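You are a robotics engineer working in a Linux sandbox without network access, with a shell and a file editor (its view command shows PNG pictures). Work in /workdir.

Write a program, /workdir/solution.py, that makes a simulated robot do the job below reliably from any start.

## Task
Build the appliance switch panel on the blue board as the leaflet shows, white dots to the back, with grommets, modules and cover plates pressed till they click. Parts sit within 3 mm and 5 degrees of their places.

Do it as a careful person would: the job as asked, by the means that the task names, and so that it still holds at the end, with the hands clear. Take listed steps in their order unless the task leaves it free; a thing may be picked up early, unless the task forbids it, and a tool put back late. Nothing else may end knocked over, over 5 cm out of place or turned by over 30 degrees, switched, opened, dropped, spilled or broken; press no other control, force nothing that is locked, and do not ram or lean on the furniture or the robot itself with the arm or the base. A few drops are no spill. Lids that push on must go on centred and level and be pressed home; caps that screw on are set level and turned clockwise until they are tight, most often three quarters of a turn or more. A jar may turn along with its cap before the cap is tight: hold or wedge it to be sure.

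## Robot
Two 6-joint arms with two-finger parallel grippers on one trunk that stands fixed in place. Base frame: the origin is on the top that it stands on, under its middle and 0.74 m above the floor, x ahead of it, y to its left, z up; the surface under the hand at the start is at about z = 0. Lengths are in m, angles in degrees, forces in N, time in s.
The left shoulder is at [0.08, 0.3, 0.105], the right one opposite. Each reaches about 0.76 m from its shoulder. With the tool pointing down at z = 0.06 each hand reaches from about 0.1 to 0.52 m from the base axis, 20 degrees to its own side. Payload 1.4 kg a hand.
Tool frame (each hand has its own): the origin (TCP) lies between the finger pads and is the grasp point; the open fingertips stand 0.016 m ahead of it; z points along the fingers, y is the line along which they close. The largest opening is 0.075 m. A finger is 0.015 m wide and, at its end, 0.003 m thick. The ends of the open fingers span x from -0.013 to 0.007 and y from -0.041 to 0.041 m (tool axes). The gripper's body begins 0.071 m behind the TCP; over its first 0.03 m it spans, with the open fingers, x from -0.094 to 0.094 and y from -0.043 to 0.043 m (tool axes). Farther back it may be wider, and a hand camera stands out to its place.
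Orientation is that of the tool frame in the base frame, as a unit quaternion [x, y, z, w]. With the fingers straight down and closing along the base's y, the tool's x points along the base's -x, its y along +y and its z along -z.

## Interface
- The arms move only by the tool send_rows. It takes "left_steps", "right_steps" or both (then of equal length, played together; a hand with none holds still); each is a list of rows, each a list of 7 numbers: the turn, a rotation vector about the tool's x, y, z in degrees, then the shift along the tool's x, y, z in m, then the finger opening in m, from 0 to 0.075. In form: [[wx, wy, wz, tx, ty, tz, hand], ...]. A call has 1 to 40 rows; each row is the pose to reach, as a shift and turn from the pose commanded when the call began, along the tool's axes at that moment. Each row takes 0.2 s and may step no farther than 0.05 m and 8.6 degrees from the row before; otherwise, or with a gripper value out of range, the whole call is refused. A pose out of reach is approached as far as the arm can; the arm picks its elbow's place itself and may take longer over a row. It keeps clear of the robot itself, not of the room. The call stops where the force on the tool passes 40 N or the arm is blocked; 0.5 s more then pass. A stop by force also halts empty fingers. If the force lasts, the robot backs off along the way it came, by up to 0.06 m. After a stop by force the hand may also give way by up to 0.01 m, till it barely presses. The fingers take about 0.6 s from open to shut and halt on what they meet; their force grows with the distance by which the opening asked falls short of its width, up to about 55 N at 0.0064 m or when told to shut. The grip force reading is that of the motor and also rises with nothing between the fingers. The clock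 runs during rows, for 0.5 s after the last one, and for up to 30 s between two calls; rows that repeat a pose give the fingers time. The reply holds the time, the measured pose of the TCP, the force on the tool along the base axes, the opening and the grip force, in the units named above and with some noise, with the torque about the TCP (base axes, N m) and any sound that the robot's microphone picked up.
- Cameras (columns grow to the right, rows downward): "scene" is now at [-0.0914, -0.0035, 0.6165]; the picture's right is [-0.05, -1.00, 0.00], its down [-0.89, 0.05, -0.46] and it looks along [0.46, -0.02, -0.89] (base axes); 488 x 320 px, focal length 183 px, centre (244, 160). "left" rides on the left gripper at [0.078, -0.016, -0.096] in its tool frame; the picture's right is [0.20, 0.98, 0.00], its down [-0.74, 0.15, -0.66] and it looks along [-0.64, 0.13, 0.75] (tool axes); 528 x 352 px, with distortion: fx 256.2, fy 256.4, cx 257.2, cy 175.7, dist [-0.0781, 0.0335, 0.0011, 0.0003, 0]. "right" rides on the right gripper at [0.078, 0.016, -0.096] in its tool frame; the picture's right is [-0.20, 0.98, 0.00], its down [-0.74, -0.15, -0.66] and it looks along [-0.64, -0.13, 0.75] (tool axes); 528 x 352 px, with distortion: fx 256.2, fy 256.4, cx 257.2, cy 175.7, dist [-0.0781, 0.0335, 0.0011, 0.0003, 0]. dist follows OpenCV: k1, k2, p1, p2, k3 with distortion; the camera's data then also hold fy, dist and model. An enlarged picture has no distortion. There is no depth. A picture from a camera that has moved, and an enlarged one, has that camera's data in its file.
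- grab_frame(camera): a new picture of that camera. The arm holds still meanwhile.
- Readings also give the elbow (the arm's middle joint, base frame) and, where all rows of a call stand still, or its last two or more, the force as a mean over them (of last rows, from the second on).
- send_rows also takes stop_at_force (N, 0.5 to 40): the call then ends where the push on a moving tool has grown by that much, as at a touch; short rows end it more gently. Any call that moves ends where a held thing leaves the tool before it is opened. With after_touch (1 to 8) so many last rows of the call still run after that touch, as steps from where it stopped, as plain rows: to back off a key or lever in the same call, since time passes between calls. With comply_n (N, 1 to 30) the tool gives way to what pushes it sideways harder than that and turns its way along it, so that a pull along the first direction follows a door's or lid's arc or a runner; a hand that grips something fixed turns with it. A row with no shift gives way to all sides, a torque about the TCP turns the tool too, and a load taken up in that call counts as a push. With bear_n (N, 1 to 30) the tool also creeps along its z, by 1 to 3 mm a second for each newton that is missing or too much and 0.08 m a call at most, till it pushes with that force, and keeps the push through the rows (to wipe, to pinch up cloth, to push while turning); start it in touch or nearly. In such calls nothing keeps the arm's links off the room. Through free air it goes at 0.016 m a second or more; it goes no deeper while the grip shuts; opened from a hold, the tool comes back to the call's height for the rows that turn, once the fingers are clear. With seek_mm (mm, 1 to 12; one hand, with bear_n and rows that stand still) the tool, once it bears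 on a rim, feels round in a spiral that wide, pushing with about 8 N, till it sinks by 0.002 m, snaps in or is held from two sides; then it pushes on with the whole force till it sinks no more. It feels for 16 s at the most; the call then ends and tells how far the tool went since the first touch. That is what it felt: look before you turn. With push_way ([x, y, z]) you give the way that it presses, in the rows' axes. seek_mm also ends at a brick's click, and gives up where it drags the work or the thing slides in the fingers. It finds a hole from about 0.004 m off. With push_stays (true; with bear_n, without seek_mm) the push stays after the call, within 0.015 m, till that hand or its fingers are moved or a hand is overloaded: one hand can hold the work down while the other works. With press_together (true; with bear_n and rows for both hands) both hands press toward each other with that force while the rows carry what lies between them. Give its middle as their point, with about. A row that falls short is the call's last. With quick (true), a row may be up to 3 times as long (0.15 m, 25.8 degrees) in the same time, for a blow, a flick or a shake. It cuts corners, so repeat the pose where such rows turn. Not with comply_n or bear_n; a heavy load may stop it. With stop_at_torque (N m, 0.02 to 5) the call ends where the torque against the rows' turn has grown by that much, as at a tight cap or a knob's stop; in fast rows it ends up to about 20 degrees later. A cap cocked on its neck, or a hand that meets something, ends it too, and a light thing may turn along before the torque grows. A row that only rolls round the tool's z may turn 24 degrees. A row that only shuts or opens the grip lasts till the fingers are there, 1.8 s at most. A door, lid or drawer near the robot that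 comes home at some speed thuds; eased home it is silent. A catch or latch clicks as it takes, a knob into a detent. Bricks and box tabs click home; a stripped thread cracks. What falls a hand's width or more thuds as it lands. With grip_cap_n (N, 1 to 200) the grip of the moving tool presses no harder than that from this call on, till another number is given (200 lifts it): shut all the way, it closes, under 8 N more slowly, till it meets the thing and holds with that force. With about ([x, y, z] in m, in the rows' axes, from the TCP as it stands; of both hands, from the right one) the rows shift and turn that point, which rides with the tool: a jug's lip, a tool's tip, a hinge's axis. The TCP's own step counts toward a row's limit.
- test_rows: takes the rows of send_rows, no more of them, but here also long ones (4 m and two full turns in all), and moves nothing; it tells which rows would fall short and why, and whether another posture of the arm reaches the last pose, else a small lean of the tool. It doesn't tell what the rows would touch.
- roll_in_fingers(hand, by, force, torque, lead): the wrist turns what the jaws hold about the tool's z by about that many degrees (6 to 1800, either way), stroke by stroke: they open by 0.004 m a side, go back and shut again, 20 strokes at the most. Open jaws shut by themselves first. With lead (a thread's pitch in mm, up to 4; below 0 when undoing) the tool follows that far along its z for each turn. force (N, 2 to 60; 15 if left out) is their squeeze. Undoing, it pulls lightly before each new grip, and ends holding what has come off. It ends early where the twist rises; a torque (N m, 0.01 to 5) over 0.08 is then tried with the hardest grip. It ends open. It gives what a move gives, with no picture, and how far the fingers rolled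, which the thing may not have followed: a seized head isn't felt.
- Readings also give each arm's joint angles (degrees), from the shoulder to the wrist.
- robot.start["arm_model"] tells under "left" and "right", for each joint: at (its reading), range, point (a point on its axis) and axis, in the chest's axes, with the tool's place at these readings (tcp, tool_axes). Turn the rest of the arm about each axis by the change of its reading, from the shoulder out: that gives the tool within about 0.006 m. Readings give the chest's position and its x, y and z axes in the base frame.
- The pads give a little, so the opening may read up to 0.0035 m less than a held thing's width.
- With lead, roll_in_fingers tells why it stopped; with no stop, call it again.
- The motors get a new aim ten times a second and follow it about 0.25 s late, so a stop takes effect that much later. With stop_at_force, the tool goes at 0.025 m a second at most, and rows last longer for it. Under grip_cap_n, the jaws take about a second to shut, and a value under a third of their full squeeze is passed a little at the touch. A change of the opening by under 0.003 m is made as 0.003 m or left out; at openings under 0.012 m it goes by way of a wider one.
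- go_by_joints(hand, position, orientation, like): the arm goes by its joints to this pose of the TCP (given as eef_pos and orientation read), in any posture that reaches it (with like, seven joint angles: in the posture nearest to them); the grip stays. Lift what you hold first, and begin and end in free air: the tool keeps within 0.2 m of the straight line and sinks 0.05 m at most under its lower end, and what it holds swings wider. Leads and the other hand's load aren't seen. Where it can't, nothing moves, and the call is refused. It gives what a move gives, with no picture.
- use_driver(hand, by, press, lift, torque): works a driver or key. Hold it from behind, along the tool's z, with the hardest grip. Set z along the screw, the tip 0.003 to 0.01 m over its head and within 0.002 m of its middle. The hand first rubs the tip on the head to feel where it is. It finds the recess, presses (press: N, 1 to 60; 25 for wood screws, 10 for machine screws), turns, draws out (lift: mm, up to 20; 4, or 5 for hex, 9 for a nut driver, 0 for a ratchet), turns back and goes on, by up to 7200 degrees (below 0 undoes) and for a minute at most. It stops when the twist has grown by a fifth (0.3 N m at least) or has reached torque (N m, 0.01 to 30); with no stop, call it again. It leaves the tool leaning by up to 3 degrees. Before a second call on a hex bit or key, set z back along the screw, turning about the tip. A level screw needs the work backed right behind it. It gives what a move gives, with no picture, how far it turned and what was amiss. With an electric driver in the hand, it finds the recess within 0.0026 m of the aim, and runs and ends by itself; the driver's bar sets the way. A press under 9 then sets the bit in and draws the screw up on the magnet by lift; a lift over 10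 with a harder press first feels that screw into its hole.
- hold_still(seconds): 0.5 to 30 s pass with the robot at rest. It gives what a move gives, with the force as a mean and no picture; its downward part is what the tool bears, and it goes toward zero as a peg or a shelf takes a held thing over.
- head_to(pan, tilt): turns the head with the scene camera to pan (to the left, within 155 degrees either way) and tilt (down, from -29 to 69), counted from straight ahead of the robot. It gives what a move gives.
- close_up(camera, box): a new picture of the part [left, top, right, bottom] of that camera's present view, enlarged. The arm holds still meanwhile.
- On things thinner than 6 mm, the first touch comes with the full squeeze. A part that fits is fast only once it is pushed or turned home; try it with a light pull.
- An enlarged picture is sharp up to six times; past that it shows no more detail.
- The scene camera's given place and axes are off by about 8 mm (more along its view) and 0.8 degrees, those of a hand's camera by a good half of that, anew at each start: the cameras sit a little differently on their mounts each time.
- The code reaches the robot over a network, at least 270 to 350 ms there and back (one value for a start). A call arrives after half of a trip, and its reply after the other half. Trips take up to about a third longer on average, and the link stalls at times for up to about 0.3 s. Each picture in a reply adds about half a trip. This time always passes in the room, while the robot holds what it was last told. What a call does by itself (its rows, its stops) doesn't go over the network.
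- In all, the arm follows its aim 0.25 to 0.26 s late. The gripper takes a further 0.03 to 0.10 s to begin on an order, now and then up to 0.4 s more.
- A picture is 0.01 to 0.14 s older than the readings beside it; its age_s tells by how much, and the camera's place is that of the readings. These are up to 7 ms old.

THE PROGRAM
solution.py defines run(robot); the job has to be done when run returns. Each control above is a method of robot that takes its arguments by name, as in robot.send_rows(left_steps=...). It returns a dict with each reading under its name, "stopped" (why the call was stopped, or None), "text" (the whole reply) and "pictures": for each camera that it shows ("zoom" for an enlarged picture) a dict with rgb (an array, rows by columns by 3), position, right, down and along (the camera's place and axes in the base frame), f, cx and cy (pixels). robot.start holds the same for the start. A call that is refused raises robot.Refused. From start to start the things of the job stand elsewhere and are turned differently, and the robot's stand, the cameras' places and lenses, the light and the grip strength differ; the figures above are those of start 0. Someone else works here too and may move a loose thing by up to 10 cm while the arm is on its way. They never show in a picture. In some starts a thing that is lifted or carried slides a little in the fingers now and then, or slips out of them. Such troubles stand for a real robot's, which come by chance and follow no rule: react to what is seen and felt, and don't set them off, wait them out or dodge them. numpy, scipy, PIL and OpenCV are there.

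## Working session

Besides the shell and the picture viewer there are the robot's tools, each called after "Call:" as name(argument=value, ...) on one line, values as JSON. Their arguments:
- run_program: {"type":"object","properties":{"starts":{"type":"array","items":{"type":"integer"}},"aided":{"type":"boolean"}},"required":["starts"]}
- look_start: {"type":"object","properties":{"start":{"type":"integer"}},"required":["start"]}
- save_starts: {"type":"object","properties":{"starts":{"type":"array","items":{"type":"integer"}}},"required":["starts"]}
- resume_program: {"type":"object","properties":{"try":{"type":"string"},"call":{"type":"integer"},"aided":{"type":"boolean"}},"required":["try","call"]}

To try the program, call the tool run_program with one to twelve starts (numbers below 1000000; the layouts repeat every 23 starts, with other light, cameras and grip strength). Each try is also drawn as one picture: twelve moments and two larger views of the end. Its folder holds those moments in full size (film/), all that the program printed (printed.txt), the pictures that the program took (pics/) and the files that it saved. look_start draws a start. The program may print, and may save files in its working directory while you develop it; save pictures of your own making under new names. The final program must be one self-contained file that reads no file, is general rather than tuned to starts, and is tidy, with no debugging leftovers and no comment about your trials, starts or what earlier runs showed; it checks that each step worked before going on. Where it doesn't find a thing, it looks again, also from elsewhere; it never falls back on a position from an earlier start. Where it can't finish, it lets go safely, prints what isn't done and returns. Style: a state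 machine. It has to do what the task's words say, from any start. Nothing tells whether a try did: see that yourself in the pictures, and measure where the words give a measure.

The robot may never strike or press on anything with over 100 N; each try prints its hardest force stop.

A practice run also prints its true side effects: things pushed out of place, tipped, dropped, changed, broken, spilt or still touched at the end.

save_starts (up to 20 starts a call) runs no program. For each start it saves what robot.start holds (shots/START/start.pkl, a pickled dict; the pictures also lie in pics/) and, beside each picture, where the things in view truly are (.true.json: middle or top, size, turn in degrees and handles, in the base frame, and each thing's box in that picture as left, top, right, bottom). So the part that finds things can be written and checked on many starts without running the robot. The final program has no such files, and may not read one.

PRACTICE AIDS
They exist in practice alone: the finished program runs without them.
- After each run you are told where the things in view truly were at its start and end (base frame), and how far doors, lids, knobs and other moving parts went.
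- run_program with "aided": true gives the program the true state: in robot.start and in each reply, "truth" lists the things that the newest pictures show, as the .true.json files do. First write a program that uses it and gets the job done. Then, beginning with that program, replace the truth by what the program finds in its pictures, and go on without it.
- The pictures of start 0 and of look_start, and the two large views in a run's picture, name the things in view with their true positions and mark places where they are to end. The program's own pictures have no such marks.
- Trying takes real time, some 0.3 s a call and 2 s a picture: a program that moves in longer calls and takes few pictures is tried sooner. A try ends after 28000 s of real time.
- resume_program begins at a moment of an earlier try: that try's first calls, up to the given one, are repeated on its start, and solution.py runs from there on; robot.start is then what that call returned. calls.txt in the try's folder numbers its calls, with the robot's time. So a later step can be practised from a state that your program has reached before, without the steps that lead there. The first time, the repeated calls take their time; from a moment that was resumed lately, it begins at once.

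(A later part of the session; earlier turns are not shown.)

```bash
cd /workdir; ls; wc -l src/*.py; cat src/60_world.py
```

```text
cache
dev
mont.py
pics
runs
shots
solution.py
src
src_v1
src_v10
src_v2
src_v3
src_v4
src_v5
src_v6
src_v7
src_v8
src_v9
start0
    25 src/00_head.py
    82 src/10_geometry.py
   194 src/20_shapes.py
    70 src/25_parts.py
   211 src/30_vision.py
   248 src/35_fallen.py
    72 src/40_belief.py
   322 src/50_arm.py
   214 src/60_world.py
   294 src/70_planner.py
   412 src/80_job.py
  2144 total
# ---------------------------------------------------------------- world

AREA = np.array([[50.0, -505.0], [600.0, 415.0]])       # the work place, with y counted from the board
ON_TABLE = spread(0.2, 20, 40, 0.3)
ANYHOW = spread(20, 20, 40, 40)
NUDGED, SLID = spread(0, 6, 5, 0), spread(7, 4, 4, 4)
JOLTED = spread(0.5, 0.5, 1.5, 1.5)         # how far the hand may have moved unknown to its joints


class Thing(Body):
    """The board or a part. It rides on the table, the hand or the board."""

    def __init__(self, belief, kind, colour):
        super().__init__(belief, None, np.eye(4), np.zeros(6))
        self.kind, self.colour = kind, colour
        self.seen = False       # it has a pose, if only an old one
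        self.found = False      # it was there at the last look
        self.fallen = False     # it may lie any way up, or on other things

    def __str__(self):
        return f'{self.colour} {self.kind.name}'

    @property
    def corners(self):
        return apply(self.pose, self.kind.shape.corners)

    @property
    def middle(self):
        return apply(self.pose, self.kind.shape.middle)

    @property
    def placed(self):
        """Whether its pose is known, and that of the thing it rides on."""
        return self.found and (not isinstance(self.parent, Thing) or self.parent.placed)

    @property
    def slack(self):
        """How far it may have moved since the last look."""
        return NUDGED if self.parent is None and not self.fallen else SLID

    def put_down(self, deviations):
        """Takes it as standing on the table, under where it is."""
        self.attach(None, shift(*self.middle[:2]) @ turn(z=heading(self.pose)), deviations)

    def lose(self):
        """Takes it as fallen somewhere near."""
        self.put_down(ON_TABLE)
        self.found, self.fallen = False, True


class World:
    """Finds the things with the arm's camera and keeps track of them."""

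    def __init__(self, belief, arm):
        self.belief, self.arm = belief, arm
        self.board = Thing(belief, BOARD, 'slate')
        self.stand = Thing(belief, STAND, 'white')
        self.things = [self.board, self.stand] + [Thing(belief, step.kind, step.colour) for step in LEAFLET]

    @property
    def line(self):
        """The board's y, by which the work place is laid out."""
        return self.board.pose[1, 3]

    @property
    def area(self):
        return AREA + (0, self.line)

    def scene(self, but=None):
        """All that may hide a thing from the camera."""
        back = inv(self.arm.camera.pose)
        things = [(thing.kind.shape, back @ thing.pose) for thing in self.things
                  if thing.placed and thing is not but and (but is None or thing.parent is not but)]
        return [(hand_shape(round(self.arm.opening)), inv(self.arm.camera.offset)), *things]

    def built(self, thing):
        """A thing's shape with the parts that ride on it."""
        shape = Shape().add(thing.kind.shape, np.eye(4))
        for part in self.things:
            if part.found and part.parent is thing:
                shape.add(part.kind.shape, part.offset)
        return shape

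    def fit(self, view, thing, slack=np.zeros(6)):
        pose, _, cov = thing.seen_from(self.arm.camera)
        return view.match(self.built(thing), pose, cov + np.diag(slack ** 2), self.scene(thing))

    def track(self, view, thing, slack):
        """Corrects a thing's pose from a picture. False if it isn't within the slack of where it was."""
        match, wider = self.fit(view, thing), self.fit(view, thing, slack + JOLTED)
        moved = wider.support > match.support + 0.05
        if max(match.support, wider.support * moved) < thing.kind.to_keep:
            return False
        if moved:
            self.belief.loosen(thing.slot, slack)
            self.belief.loosen(self.arm.hand.slot, JOLTED)
        thing.observe(self.arm.camera, wider if moved else match)
        return True

    def look(self, thing):
        return self.track(self.arm.snap(thing.corners), thing, thing.slack)

    def confirm(self, view, thing):
        """As track; if that fails it takes a second, wider picture, and then gives the thing up as lost."""
        thing.found = self.track(view, thing, thing.slack) or self.track(self.arm.snap(), thing, 2 * thing.slack)
        if not thing.found:
            raise Setback(f'the {thing} is not where it was')

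    def review(self, view):
        """Checks that the loose things in this picture are still where they were."""
        for thing in self.things:
            if thing.found and thing.parent is None and not thing.fallen:
                match = self.fit(view, thing)
                if thing is self.stand:
                    thing.found = match.share < 0.25 or match.support > STAND.to_keep
                elif match.share > 0.8 and match.support < 0.6:
                    thing.found = self.look(thing)
                elif match.share > 0.5 and match.support > 0.6:
                    thing.observe(self.arm.camera, match)

    def discover(self):
        """Looks for the missing things from where the arm stands."""
        view = self.arm.snap()
        self.review(view)
        for kind in KINDS:
            for pose in self.candidates(view, kind) if self.missing(kind) else ():
                if self.missing(kind) and not self.taken(kind, pose):
                    self.identify(kind, pose)
            if self.board.found and not self.stand.found:
                self.find_stand(view)

    def find_stand(self, view):
        """Looks for the leaflet behind the board, so that the hand can keep off it."""
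        back, cov = inv(self.arm.camera.pose), np.diag(spread(0.5, 4, 14, 2) ** 2)
        x, y = self.board.pose[:2, 3]
        seeds = [shift(x + ahead, y + aside) @ turn(z=-90)
                 for ahead in range(140, 320, 25) for aside in range(-160, 121, 28)]
        matches = [view.match(STAND.shape, back @ seed, cov, self.scene()) for seed in seeds]
        match = max(matches, key=lambda match: match.support * (match.share > 0.23))
        if match.support > STAND.to_find and match.share > 0.23:
            self.adopt(self.stand, match)

    def adopt(self, thing, match):
        """Takes a match for a thing that stands on the table."""
        thing.parent, thing.offset = None, self.arm.camera.pose @ match.pose
        thing.put_down(ON_TABLE)
        doubt = np.diag(spread(1, 0.3, 2, 2) ** 2) if thing is self.stand else 0
        thing.observe(self.arm.camera, match._replace(cov=match.cov + doubt))
        thing.seen = thing.found = True

    def reclaim(self, part, lead):
        """Takes a lead for how a fallen part lies; it is no longer fallen if it stands face up on the table."""
        camera = self.arm.camera
        part.attach(None, lead.pose, ANYHOW)
        part.observe(camera, lead.match._replace(cov=lead.match.cov + np.diag(spread(2, 2, 2, 2) ** 2)))
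        part.fallen = np.abs(part.corners - part.kind.shape.corners)[:, 2].max() > 6
        if not part.fallen:
            standing = shift(*part.middle[:2]) @ turn(z=heading(part.pose) % 180 - 180)
            self.identify(part.kind, inv(camera.pose) @ standing)
        part.fallen = not part.found
        part.seen = part.found = True

    def missing(self, kind=None):
        """The things that should stand somewhere on the table."""
        return [thing for thing in self.things
                if not (thing.found or thing.fallen) and (kind is None or thing.kind is kind)]

    def taken(self, kind, pose):
        """Whether something known already explains what the camera shows there."""
        eye = self.arm.camera.pose[:3, 3]
        top = apply(self.arm.camera.pose @ pose, np.array([0, 0, kind.top]))
        for thing in self.things:
            if thing.found and thing.parent is None and thing is not self.stand:
                ray = apply(inv(thing.pose), np.linspace(top, top + 0.1 * (eye - top), 8))
                if (np.abs(ray[:, :2]) < thing.kind.shape.extent + 5).all(1).any():
                    return True
        return False

    def candidates(self, view, kind):
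        """The poses at which this picture may show a missing thing of this kind, the likeliest first."""
        scene, missing = self.scene(), self.missing(kind)
        slides = (0, -PITCH, PITCH) if kind is YOKE else (0,)       # a yoke's windows look alike
        matches = [view.match(self.built(missing[0]), pose @ shift(x), spotting_cov(kind, pose), scene)
                   for pose in view.spot(self.arm.camera.pose, kind, self.area)
                   if not self.taken(kind, pose) and view.tint(kind, pose, scene) in [thing.colour for thing in missing]
                   for x in slides]
        matches = [match for match in matches if match.support > 0.42 and match.share > 0.5]
        return [match.pose for match in sorted(matches, key=lambda match: -match.support)]

    def identify(self, kind, pose):
        """Takes a closer look at what may be a missing thing."""
        arm, scene, cov = self.arm, self.scene(), spotting_cov(kind, pose)
        shape = self.built(self.missing(kind)[0])
        view = arm.snap(apply(arm.camera.pose @ pose, 1.2 * shape.corners))
        match = view.match(shape, pose, cov, scene)
        if kind is SWITCH:
            whiteness = [view.colour(apply(match.pose @ turn(z=yaw), DOT)).min() for yaw in (0, 180)]
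            if max(whiteness) < 1.25 * min(whiteness):
                return
            match = view.match(shape, match.pose @ turn(z=180 * np.argmax(whiteness)), cov / 4, scene)
        if kind is GROMMET and view.match(shape, match.pose @ ON_ITS_HEAD, cov / 4, scene).support > match.support:
            return
        colour, place = view.tint(kind, match.pose, scene), arm.camera.pose @ match.pose
        things = [thing for thing in self.missing(kind) if thing.colour == colour]
        plain = not kind.shape.small or view.plain(apply(match.pose, kind.patch))
        if things and plain and match.support > kind.to_find and match.share > (0.5 if kind is BOARD else 0.75):
            self.adopt(min(things, key=lambda thing: apart(thing.pose, place)[0]), match)


def spotting_cov(kind, pose):
    """How far a thing may be from where the camera has spotted it: most of all along the line of sight."""
    cov, eye = np.diag(spread(2.5, 4, 1.5 if kind.shape.small else 4, 1.5) ** 2), inv(pose)[:3, 3]
    cov[3:, 3:] += np.outer(eye, eye) * 0.03 ** 2
    return cov
```

```bash
cd /workdir; cat src/00_head.py src/25_parts.py
```

```text
"""Builds the appliance switch panel on the blue board.

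The hand camera finds the board and the parts by their edges. One Kalman filter
holds their poses together with the errors of the arm and its camera. A state
machine (Job) takes each part in the leaflet's order, lines it up over its place
by sight, presses it home and checks that it sits. A part that has been moved or
has fallen is looked for anew and, if need be, stood up on the table first.

Lengths are in mm and angles in radians, unless a name or a function says degrees.
A pose is a 4 x 4 matrix; a twist is a rotation vector followed by a shift.
"""
import itertools
import re
from collections import namedtuple
from contextlib import suppress
from enum import Enum, auto
from functools import cache

import cv2
import numpy as np
from scipy import sparse
from scipy.spatial import ConvexHull
from scipy.spatial.transform import Rotation

DEG = np.pi / 180
# ---------------------------------------------------------------- parts and leaflet

# face: the flat pattern by which a thing is spotted; patch: where its colour is read;
# top: its height; waist: its width and length where it is gripped; grip: how high the fingertips hold it;
# hover, entry, seat: the height of its underside where it is clear of the board, starts to fit, and is home;
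# bar: the width of a frame's short sides; host: the part that it fits into;
# coats: other colours than its own, each with the height that it reaches to;
# to_find, to_keep: how well a picture has to support its edges for it to be found, and to be taken as still there.
Kind = namedtuple('Kind', 'name shape face patch colours top '
                          'waist grip hover entry seat clicks bar host coats to_find to_keep',
                  defaults=[None] * 8 + [(), 0.6, 0.58])


def patch(z, xs, ys):
    return np.array([(x, y, z) for x in xs for y in ys])


def yoke_face():
    face = Shape().rect(140, 50, YOKE_TOP)
    for x in COLUMNS:
        face.rect(25.5, 36.3, YOKE_TOP, x)
    return face


BOARD = Kind('board', board_shape(),
             Shape().rect(200, 220, PLATE_TOP).rect(69, 20, PLATE_TOP, y=-94.2).rect(111, 14.3, PLATE_TOP, y=96.5),
             patch(PLATE_TOP, (-92, 92), range(-100, 101, 25)), ('slate',), 66, to_find=0.65, to_keep=0.5)
STAND = Kind('leaflet', stand_shape(), None, None, ('white',), 260, to_find=0.66, to_keep=0.55)
GROMMET = Kind('grommet', grommet_shape(), Shape().ring(27, 15), circle(19, 15), ('black',), 15,
               waist=(27, 27), grip=11, hover=68, entry=BOX_FLOOR, seat=BOX_FLOOR - 6, clicks=True)
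YOKE = Kind('yoke', yoke_shape(), yoke_face(), patch(YOKE_TOP, range(-60, 61, 15), (-21.5, 21.5)), ('steel',), YOKE_TOP,
            waist=(140, 50), grip=3, hover=80, entry=66, seat=BOX_RIM, clicks=False, bar=15.3)
MODULE_BODY = (FLANGE_LOW, 'steel')
MODULE_FIT = dict(waist=(23.7, 35.6), hover=90, entry=BOX_RIM + YOKE_TOP, seat=BOX_RIM + YOKE_TOP - FLANGE_LOW,
                  clicks=True, host=YOKE)
SWITCH = Kind('switch', module_shape((23.7, 35.4), 30.4).block(19.7, 31.1, 30.4, 37.4).ring(7.2, 37.4, y=9),
              Shape().rect(19.7, 31.1, 37.4), patch(37.4, (-6.5, 6.5), range(0, 13, 2)),
              ('red', 'green', 'blue', 'yellow'), 37.4, grip=27, coats=(MODULE_BODY, (30.4, 'white')), **MODULE_FIT)
BLANK = Kind('blank', module_shape((23.5, 35.6), 34.8), Shape().rect(23.5, 35.6, 34.8),
             patch(34.8, (-6, 0, 6), (-11, 0, 11)), ('grey',), 34.8,
             grip=28, coats=(MODULE_BODY,), to_find=0.66, **MODULE_FIT)
FUSE = Kind('fuse', module_shape((23.9, 35.9), 35).rect(15.25, 26.25, 35),
            Shape().rect(23.9, 35.9, 35).rect(15.25, 26.25, 35), patch(35, (-9.8, 9.8), range(-15, 16, 5)),
            ('white',), 35, grip=28, coats=(MODULE_BODY,), to_find=0.66, **MODULE_FIT)
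CARRIER = Kind('carrier', carrier_shape(), Shape().rect(18.5, 28.3, 22),
               patch(22, (-5, 0, 5), (-10, -8, 8, 10)), ('brown', 'black', 'red'), 22,
               waist=(18.5, 28.3), grip=16, hover=97, entry=FUSE.seat + 35, seat=FUSE.seat + 35 - 12.6,
               clicks=False, host=FUSE, coats=((12.6, 'brass'),), to_find=0.7)
COVER = Kind('cover', cover_shape(), Shape().rect(152, 59, COVER_TOP).rect(*WINDOW, COVER_TOP),
             patch(COVER_TOP, (-70, -63, 63, 70), range(-20, 21, 10)), ('brass',), COVER_TOP,
             waist=(152, 59), grip=6, hover=97, entry=68, seat=BOX_RIM, clicks=True, bar=19.6)
KINDS = (BOARD, COVER, YOKE, FUSE, SWITCH, GROMMET, CARRIER, BLANK)      # the easiest to tell come first
DOT = circle(3.5, SWITCH.top, y=9)
ON_ITS_HEAD = shift(z=21) @ turn(x=180)         # a grommet turned over about its flange, which looks much the same

# Red, green and blue as shares of the mat's.
COLOURS = dict(slate=(0.51, 0.59, 0.65), black=(0.31, 0.3, 0.3), steel=(0.55, 0.55, 0.55), grey=(1.1, 1.08, 1.07),
               white=(1.8, 1.76, 1.7), brown=(0.73, 0.51, 0.36), red=(1.22, 0.36, 0.31), green=(0.47, 0.85, 0.52),
               blue=(0.42, 0.58, 0.97), yellow=(1.6, 1.28, 0.28), brass=(1.05, 0.82, 0.36))

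Step = namedtuple('Step', 'kind colour x y')
LEAFLET = (
    [Step(GROMMET, 'black', 0, y) for y in (BACK, FRONT)]
    + [Step(YOKE, 'steel', 0, y) for y in (BACK, FRONT)]
    + [Step(SWITCH, colour, x, BACK) for colour, x in zip(('red', 'green', 'blue', 'yellow'), COLUMNS)]
    + [Step(BLANK, 'grey', COLUMNS[0], FRONT)]
    + [Step(FUSE, 'white', x, FRONT) for x in COLUMNS[1:]]
    + [Step(CARRIER, colour, x, FRONT) for colour, x in zip(('brown', 'black', 'red'), COLUMNS[1:])]
    + [Step(COVER, 'brass', 0, y) for y in (BACK, FRONT)]
)
```

```bash
cd /workdir; cat src/80_job.py
```

```text
# ---------------------------------------------------------------- job

# Joint readings, in degrees, from which the hand camera looks down on the table.
LOOKOUTS = np.radians([(-10, -25, 110, 70, 50, 90), (-45, 5, 85, 85, 50, 90), (-55, -20, 110, 85, 50, 90),
                       (10, -20, 110, 85, 50, 90), (30, 20, 65, 80, 50, 90), (35, 5, 85, 80, 50, 90),
                       (-15, 5, 80, 78, 60, 90), (-80, -10, 100, 85, 50, 90),
                       (-15, -5, 95, 80, 130, -90), (55, -20, 110, 85, 130, -90)])
PARKED = np.radians((-50, -30, 110, 75, 90, 0))
TRIES = 30              # for each step of the leaflet
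PRESSES = (6, 10, 14, 18, 22, 26, 30, 34, 37, 42, 48)       # N
TIPPING = 4             # degrees; a part that turns more than this under the press is not going home
DITHER = ((0, 0), (0, -0.6), (0.6, 0), (0, 0.6), (-0.6, 0))     # of the aim, after a part has jammed
IN_HAND, SEATED = spread(1.5, 2, 1.2, 1), spread(0.4, 0.7, 0.6, 0.4)
ROUGH, FINE, LINED_UP = spread(1.5, 1.5, 1.5, 4), spread(1, 1, 1, 0.8), spread(0.6, 0.6, 0.6, 1.8)
AS_PLANNED, HOME = spread(3, 4, 3, 1.8), spread(3.5, 3.5, 2.2, 1.8)


class State(Enum):
    PREPARE = auto()
    SEARCH = auto()
    CHOOSE = auto()
    HUNT = auto()
    SWAP = auto()
    APPROACH = auto()
    GRASP = auto()
    CARRY = auto()
    SET_DOWN = auto()
    ALIGN = auto()
    INSERT = auto()
    PRESS = auto()
    RELEASE = auto()
    CHECK = auto()
    RECOVER = auto()
    GIVE_UP = auto()
    LET_GO = auto()
    FINISH = auto()
    END = auto()


# All other states go on to RECOVER.
AFTER_SETBACK = {State.GIVE_UP: State.LET_GO, State.LET_GO: State.FINISH, State.FINISH: State.END}


class Job:
    """The state machine. Each state is a method that gives the next state or raises a Setback.

    The right arm, the fitter, builds the panel; the left one hands on what is out of its reach.
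    """

    def __init__(self, robot):
        self.robot, self.belief = robot, Belief()
        self.fitter, self.helper = (Arm(robot, side, self.belief) for side in ('right', 'left'))
        self.world = World(self.belief, self.fitter)
        self.board = self.world.board
        self.fitted = []        # the parts of the steps that are done
        self.part = self.plan = None
        self.tries = self.misses = self.jams = self.blocks = 0

    def run(self, state=State.PREPARE):
        while state is not State.END:
            try:
                state = getattr(self, state.name.lower())()
            except (Setback, self.robot.Refused) as setback:
                print(f'{state.name}: {setback}')
                self.count(state, setback)
                state = AFTER_SETBACK.get(state, State.RECOVER)
        for step in LEAFLET[len(self.fitted):]:
            print(f'Not done: the {step.colour} {step.kind.name} in the {"back" if step.y == BACK else "front"} box.')

    def count(self, state, setback):
        """Counts a setback, so that the next try differs.

        A part that is missed twice may have fallen; after twice more it is looked for afresh.
        """
        self.blocks += isinstance(setback, NoWay) or state in (State.CARRY, State.SET_DOWN)
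        self.jams += isinstance(setback, Jam)
        if state in (State.APPROACH, State.GRASP):
            self.misses += 1
            if self.misses % 2 == 0 and self.load is None:
                self.part.lose()
                self.part.fallen = self.part.seen = self.misses % 4 > 0

    # What the states share.

    @property
    def arm(self):
        return self.world.arm

    @property
    def other_arm(self):
        return self.helper if self.arm is self.fitter else self.fitter

    @property
    def planner(self):
        return Planner(self.arm, self.world, self.blocks)

    @property
    def step(self):
        return LEAFLET[len(self.fitted)]

    @property
    def load(self):
        """The part in hand, if any."""
        return self.part if self.part is not None and self.part.parent is self.arm.hand else None

    @property
    def present_grip(self):
        return self.plan.grip._replace(hold=inv(self.part.offset))

    @property
    def held_as_planned(self):
        return within(off(self.present_grip.hold, self.plan.grip.hold), AS_PLANNED)

    @property
    def clicked(self):
        return self.arm.sounds[-1:] in (['snap'], ['click'])

    @property
    def host(self):
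        """What the part of this step fits into, and that thing's own seat on the board."""
        step = self.step
        for done, part in reversed(list(zip(LEAFLET, self.fitted))):
            if done.y == step.y and done.kind is step.kind.host and (done.kind is YOKE or done.x == step.x):
                return part, seat_of(done)
        return self.board, np.eye(4)

    @property
    def target(self):
        """Where the part in hand is to end."""
        host, seat = self.host
        return host.pose @ inv(seat) @ self.plan.goal if self.plan.on_board else self.plan.goal

    def hand_at(self, height):
        """The hand's pose that holds the part this high over its target."""
        place = raised(self.target, height) @ shift(*DITHER[self.jams % len(DITHER)])
        return self.arm.attainable(place @ inv(self.part.offset))

    def go(self, goal, opening=0.0):
        """Takes the hand up, across and down; the fingers go to this opening once they are up."""
        arm, pace = self.arm, 35 if self.load is None else 20
        up, onward = self.planner.route(goal, opening, self.load)
        arm.travel(up, pace)
        arm.asked = opening
        arm.travel(onward, pace)
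        arm.anchor()

    def withdraw(self, goal):
        """Draws the hand off to this pose. False if it is held back each time."""
        goal = self.arm.attainable(goal)
        return any(self.arm.reach(goal, ROUGH) for _ in range(3))

    def lookouts(self, points):
        """The lookouts, those first that face these points."""
        def aside(lookout):
            back = inv(self.arm.linkage.truly(lookout)[0] @ self.arm.camera.offset)
            rays = [apply(back, point) for point in points]
            return min((-ray[2] / norm(ray) for ray in rays), default=0)
        return sorted(LOOKOUTS + np.radians([4, 3, -2, -2, 0, 6]) * np.sin(2 * self.tries), key=aside)

    def survey(self, lookout):
        self.go(lookout)
        if self.load is None and not self.arm.calibrated:
            self.arm.calibrate()
        self.world.discover()

    def sightings(self, poses):
        """The leads to the fallen part from one new place after another; those that face the first pose come first."""
        points = [apply(pose, self.part.kind.shape.middle) for pose in poses[:1]]
        stops = [stop for point in points for stop in self.planner.vantages(point)] + self.lookouts(points)
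        for stop in stops:
            if np.abs(stop - self.arm.joints).max() > 20 * DEG:
                with suppress(NoWay):
                    self.go(stop)
                    yield Hunt(self.world, self.part).best(poses)

    def watch(self):
        """Looks at the part and at its place, and gives its twist from there."""
        part, world, host = self.part, self.world, self.host[0]
        around = apply(self.target, rectangle(*2 * part.kind.shape.extent + 40, part.kind.entry - part.kind.seat))
        view = self.arm.snap(np.r_[part.corners, around])
        world.confirm(view, self.board)
        if host is not self.board:
            world.track(view, host, SEATED)
        world.confirm(view, part)
        return off(part.pose, self.target)

    # The states.

    def prepare(self):
        for arm, posture in ((self.helper, PARKED), (self.fitter, LOOKOUTS[0])):
            arm.travel([np.r_[arm.joints[0], posture[1:]], posture])
        return State.SEARCH

    def search(self):
        """Looks from one place after another till nothing is missing; with a part in hand, only for the board."""
        wanted = self.world.missing(None if self.load is None else BOARD)
        for lookout in self.lookouts([thing.middle for thing in wanted if thing.seen]):
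            if all(thing.found for thing in wanted):
                break
            with suppress(NoWay):
                self.survey(lookout)
        return State.CHOOSE

    def choose(self):
        """Picks the part for the next step, the arm, the grip and where to take it."""
        if len(self.fitted) == len(LEAFLET):
            return State.FINISH
        self.tries += 1
        if self.tries > TRIES:
            return State.GIVE_UP
        if not self.board.found:
            raise Setback('the board is not to be found')
        step, fitter = self.step, Planner(self.fitter, self.world)
        if self.load is not None:
            grips, take_anew = [self.present_grip], self.jams % 4 == 3
            plan = None if take_anew else self.planner.plan(self.part, grips, seat_of(step), fitter)
            plan = plan or self.planner.righting(self.part, grips, fitter)
            if plan is None:
                raise Setback(f'there is no place for the {self.part}')
            self.plan = plan
            return State.CARRY
        parts = [thing for thing in self.world.things
                 if thing not in self.fitted and thing.kind is step.kind and thing.colour == step.colour]
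        parts = [part for part in parts if part.fallen or part.parent is self.board] or parts
        for arm in (self.arm, self.other_arm):
            planner = Planner(arm, self.world, self.blocks)
            for part in sorted(parts, key=lambda part: norm(part.pose[:3, 3] - arm.linkage.base)):
                grips = rotated(planner.grips(part), self.misses ** 2) if part.found else None
                plan = grips and planner.plan(part, grips, seat_of(step), fitter)
                if plan:
                    self.part, self.plan = part, plan
                    return State.APPROACH if arm is self.arm else State.SWAP
        self.part = min(parts, key=lambda part: part.found)
        return State.HUNT if self.arm is self.fitter else State.SWAP

    def hunt(self):
        """Looks for a part that may have fallen, near by and then all round, till two views agree on how it lies."""
        part = self.part
        part.lose()
        for least in (CLEAR, FAINT):
            for first in self.sightings([part.pose] if part.seen else []):
                if first and first[0].score > least:
                    for second in itertools.islice(self.sightings([lead.pose for lead in first]), 2):
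                        pairs = [pair for pair in itertools.product(first, second) if agree(part.kind.shape, *pair)]
                        if pairs:
                            self.world.reclaim(part, max(pairs, key=lambda pair: pair[0].score + pair[1].score)[1])
                            return State.SEARCH
        part.fallen = False
        self.tries += TRIES // 4
        raise Setback(f'the {part} is not to be found')

    def swap(self):
        """Parks one arm and brings out the other."""
        self.go(PARKED)
        self.world.arm = self.other_arm
        self.survey(self.lookouts([self.part.middle])[0])
        return State.SEARCH

    def approach(self):
        """Brings the open fingers round the part, looking at it on the way."""
        arm, part, grip = self.arm, self.part, self.plan.grip
        planned = part.pose
        self.go(arm.linkage.lifted(backed(planned @ grip.hold, HOVER), 20), grip.opening)
        for distance, limits in ((HOVER, ROUGH), (0, FINE), (0, FINE)):
            self.world.confirm(arm.snap(part.corners), part)
            if not within(off(part.pose, planned), spread(8, 8, 10, 10)):
                return State.CHOOSE
            goal = backed(part.pose @ grip.hold, distance)
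            if not arm.reach(goal, limits) and not within(off(arm.hand.pose, goal), 3.5 * limits):
                raise Setback(f'the fingers meet something at the {part}')
        return State.GRASP

    def grasp(self):
        """Shuts the fingers, lifts the part a little and sees how it is held."""
        arm, part, grip = self.arm, self.part, self.plan.grip
        arm.grip(0)
        least, most = (-5, 2.5) if self.plan.on_board else (-12, 7)
        if not least < arm.opening - grip.width < most:
            arm.grip(grip.opening)
            raise Setback(f'the fingers have missed the {part}')
        offset = inv(arm.hand.pose) @ part.pose
        part.attach(arm.hand, shift(y=inv(grip.hold)[1, 3] - offset[1, 3]) @ offset, IN_HAND)
        if not arm.reach(arm.attainable(arm.linkage.lifted(arm.hand.pose, 10)), ROUGH):
            raise Setback(f'the {part} does not come up')
        self.world.confirm(arm.snap(part.corners), part)
        return State.CARRY if self.held_as_planned else State.CHOOSE

    def carry(self):
        kind = self.part.kind
        self.go(self.hand_at(kind.hover - kind.seat if self.plan.on_board else 15))
        return State.ALIGN if self.plan.on_board else State.SET_DOWN

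    def set_down(self):
        """Lowers the part on to the table and lets go of it."""
        arm, part = self.arm, self.part
        part.found = self.world.look(part)
        for height in np.arange(-1, max(off(part.pose, self.target)[5] - 5, 7), 7)[::-1]:
            if not arm.reach(self.hand_at(height), LINED_UP, pace=3):
                break
        arm.push()
        if part.found and off(part.pose, self.target)[5] > 12 and self.blocks < 4 and self.tries <= TRIES:
            raise Setback(f'the {part} does not get down to the table')
        arm.ungrip(self.plan.grip.opening)
        if part.fallen or tilt(part.pose) > 10:
            part.lose()
        else:
            part.put_down(spread(0.2, 3, 2, 0.3))
        self.withdraw(backed(arm.hand.pose, HOVER))
        return State.SEARCH if arm is self.fitter else State.SWAP

    def align(self):
        """Lines the part up, by sight, just over where it starts to fit."""
        kind = self.part.kind
        entry = kind.entry - kind.seat
        self.belief.loosen(self.board.slot, spread(0.05, 0.3, 0.7, 0.1))
        self.belief.loosen(self.part.slot, IN_HAND / 4)
        self.arm.sounds.clear()
        self.watch()
        for height, limits in ((entry + 12, ROUGH), (entry + 4, LINED_UP)):
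            for _ in range(3):
                if not self.held_as_planned:
                    return State.CHOOSE
                if not self.arm.reach(self.hand_at(height), limits, pace=4):
                    raise Jam(f'the {self.part} does not get over its place')
                self.watch()
                if within(off(self.arm.hand.pose, self.hand_at(height)), 1.4 * limits):
                    break
        return State.INSERT

    def insert(self):
        """Lowers the part into its place till it rests there."""
        kind = self.part.kind
        entry = kind.entry - kind.seat
        for height in np.linspace(entry - 3, 0.5, int(entry / 8) + 2):
            if not self.arm.reach(self.hand_at(height), spread(1.2, 1.2, 0.7, 2), pace=2):
                break
        self.arm.push(3, self.part.pose[:3, 3])
        if not within(self.watch(), spread(5, 5, 2.5, 4.5)):
            raise Jam(f'the {self.part} has jammed')
        return State.PRESS

    def press(self):
        """Presses the part home: lightly, or harder and harder if it has to click."""
        start, clicks = self.part.pose, self.part.kind.clicks
        point = start[:3, 3]
        for force in PRESSES if clicks else PRESSES[:1]:
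            if self.clicked or apart(self.part.pose, start)[1] > TIPPING or not self.arm.push(force, point):
                break
        self.arm.rest_on(point)
        if clicks and not self.clicked:
            raise Jam(f'the {self.part} does not click')
        return State.RELEASE

    def release(self):
        """Lets go of the part in its place and draws the fingers off it."""
        arm, part = self.arm, self.part
        arm.ungrip(max(arm.opening + 1, self.plan.grip.width) + 4)
        part.attach(self.board, inv(self.board.pose) @ self.target, SEATED)
        self.belief.loosen(arm.hand.slot, JOLTED)
        self.withdraw(raised(arm.hand.pose, max(BOX_RIM - part.kind.seat, 0) + 14))
        return State.CHECK

    def check(self):
        """A part is home if its click has held, or else if it is seen there.

        If not, the board may have been dragged along: it is looked for afresh, and the part is taken again.
        """
        part = self.part
        if not (self.clicked if part.kind.clicks else within(self.watch(), HOME)):
            self.board.found = False
            raise Setback(f'the {part} is not home')
        self.fitted.append(part)
        self.tries = self.misses = self.jams = self.blocks = 0
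        return State.CHOOSE

    def recover(self):
        """Lets up and finds out whether the part is still in hand."""
        self.tries += 1
        if self.load is not None and self.arm.opening < 0.6 * self.plan.grip.width - 2:
            print(f'RECOVER: the {self.part} has slipped out')
            self.part.lose()
        if self.tries > TRIES:
            return State.GIVE_UP
        self.arm.push()
        return State.SWAP if self.arm is self.helper and self.load is None else State.SEARCH

    def give_up(self):
        """Takes what is in hand to a free place, if it can."""
        plan = self.load and self.planner.righting(self.part, [self.present_grip], self.planner)
        if plan:
            self.plan = plan
            self.carry()
        return State.LET_GO

    def let_go(self):
        """Puts what is in hand straight down."""
        if self.load is not None:
            self.plan = Plan(self.present_grip, raised(self.part.pose, -self.part.corners[:, 2].min()), False)
            self.set_down()
        return State.FINISH

    def finish(self):
        self.go(PARKED)
        return State.END


def seat_of(step):
    return shift(step.x, step.y, step.kind.seat)


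def run(robot):
    Job(robot).run()
```

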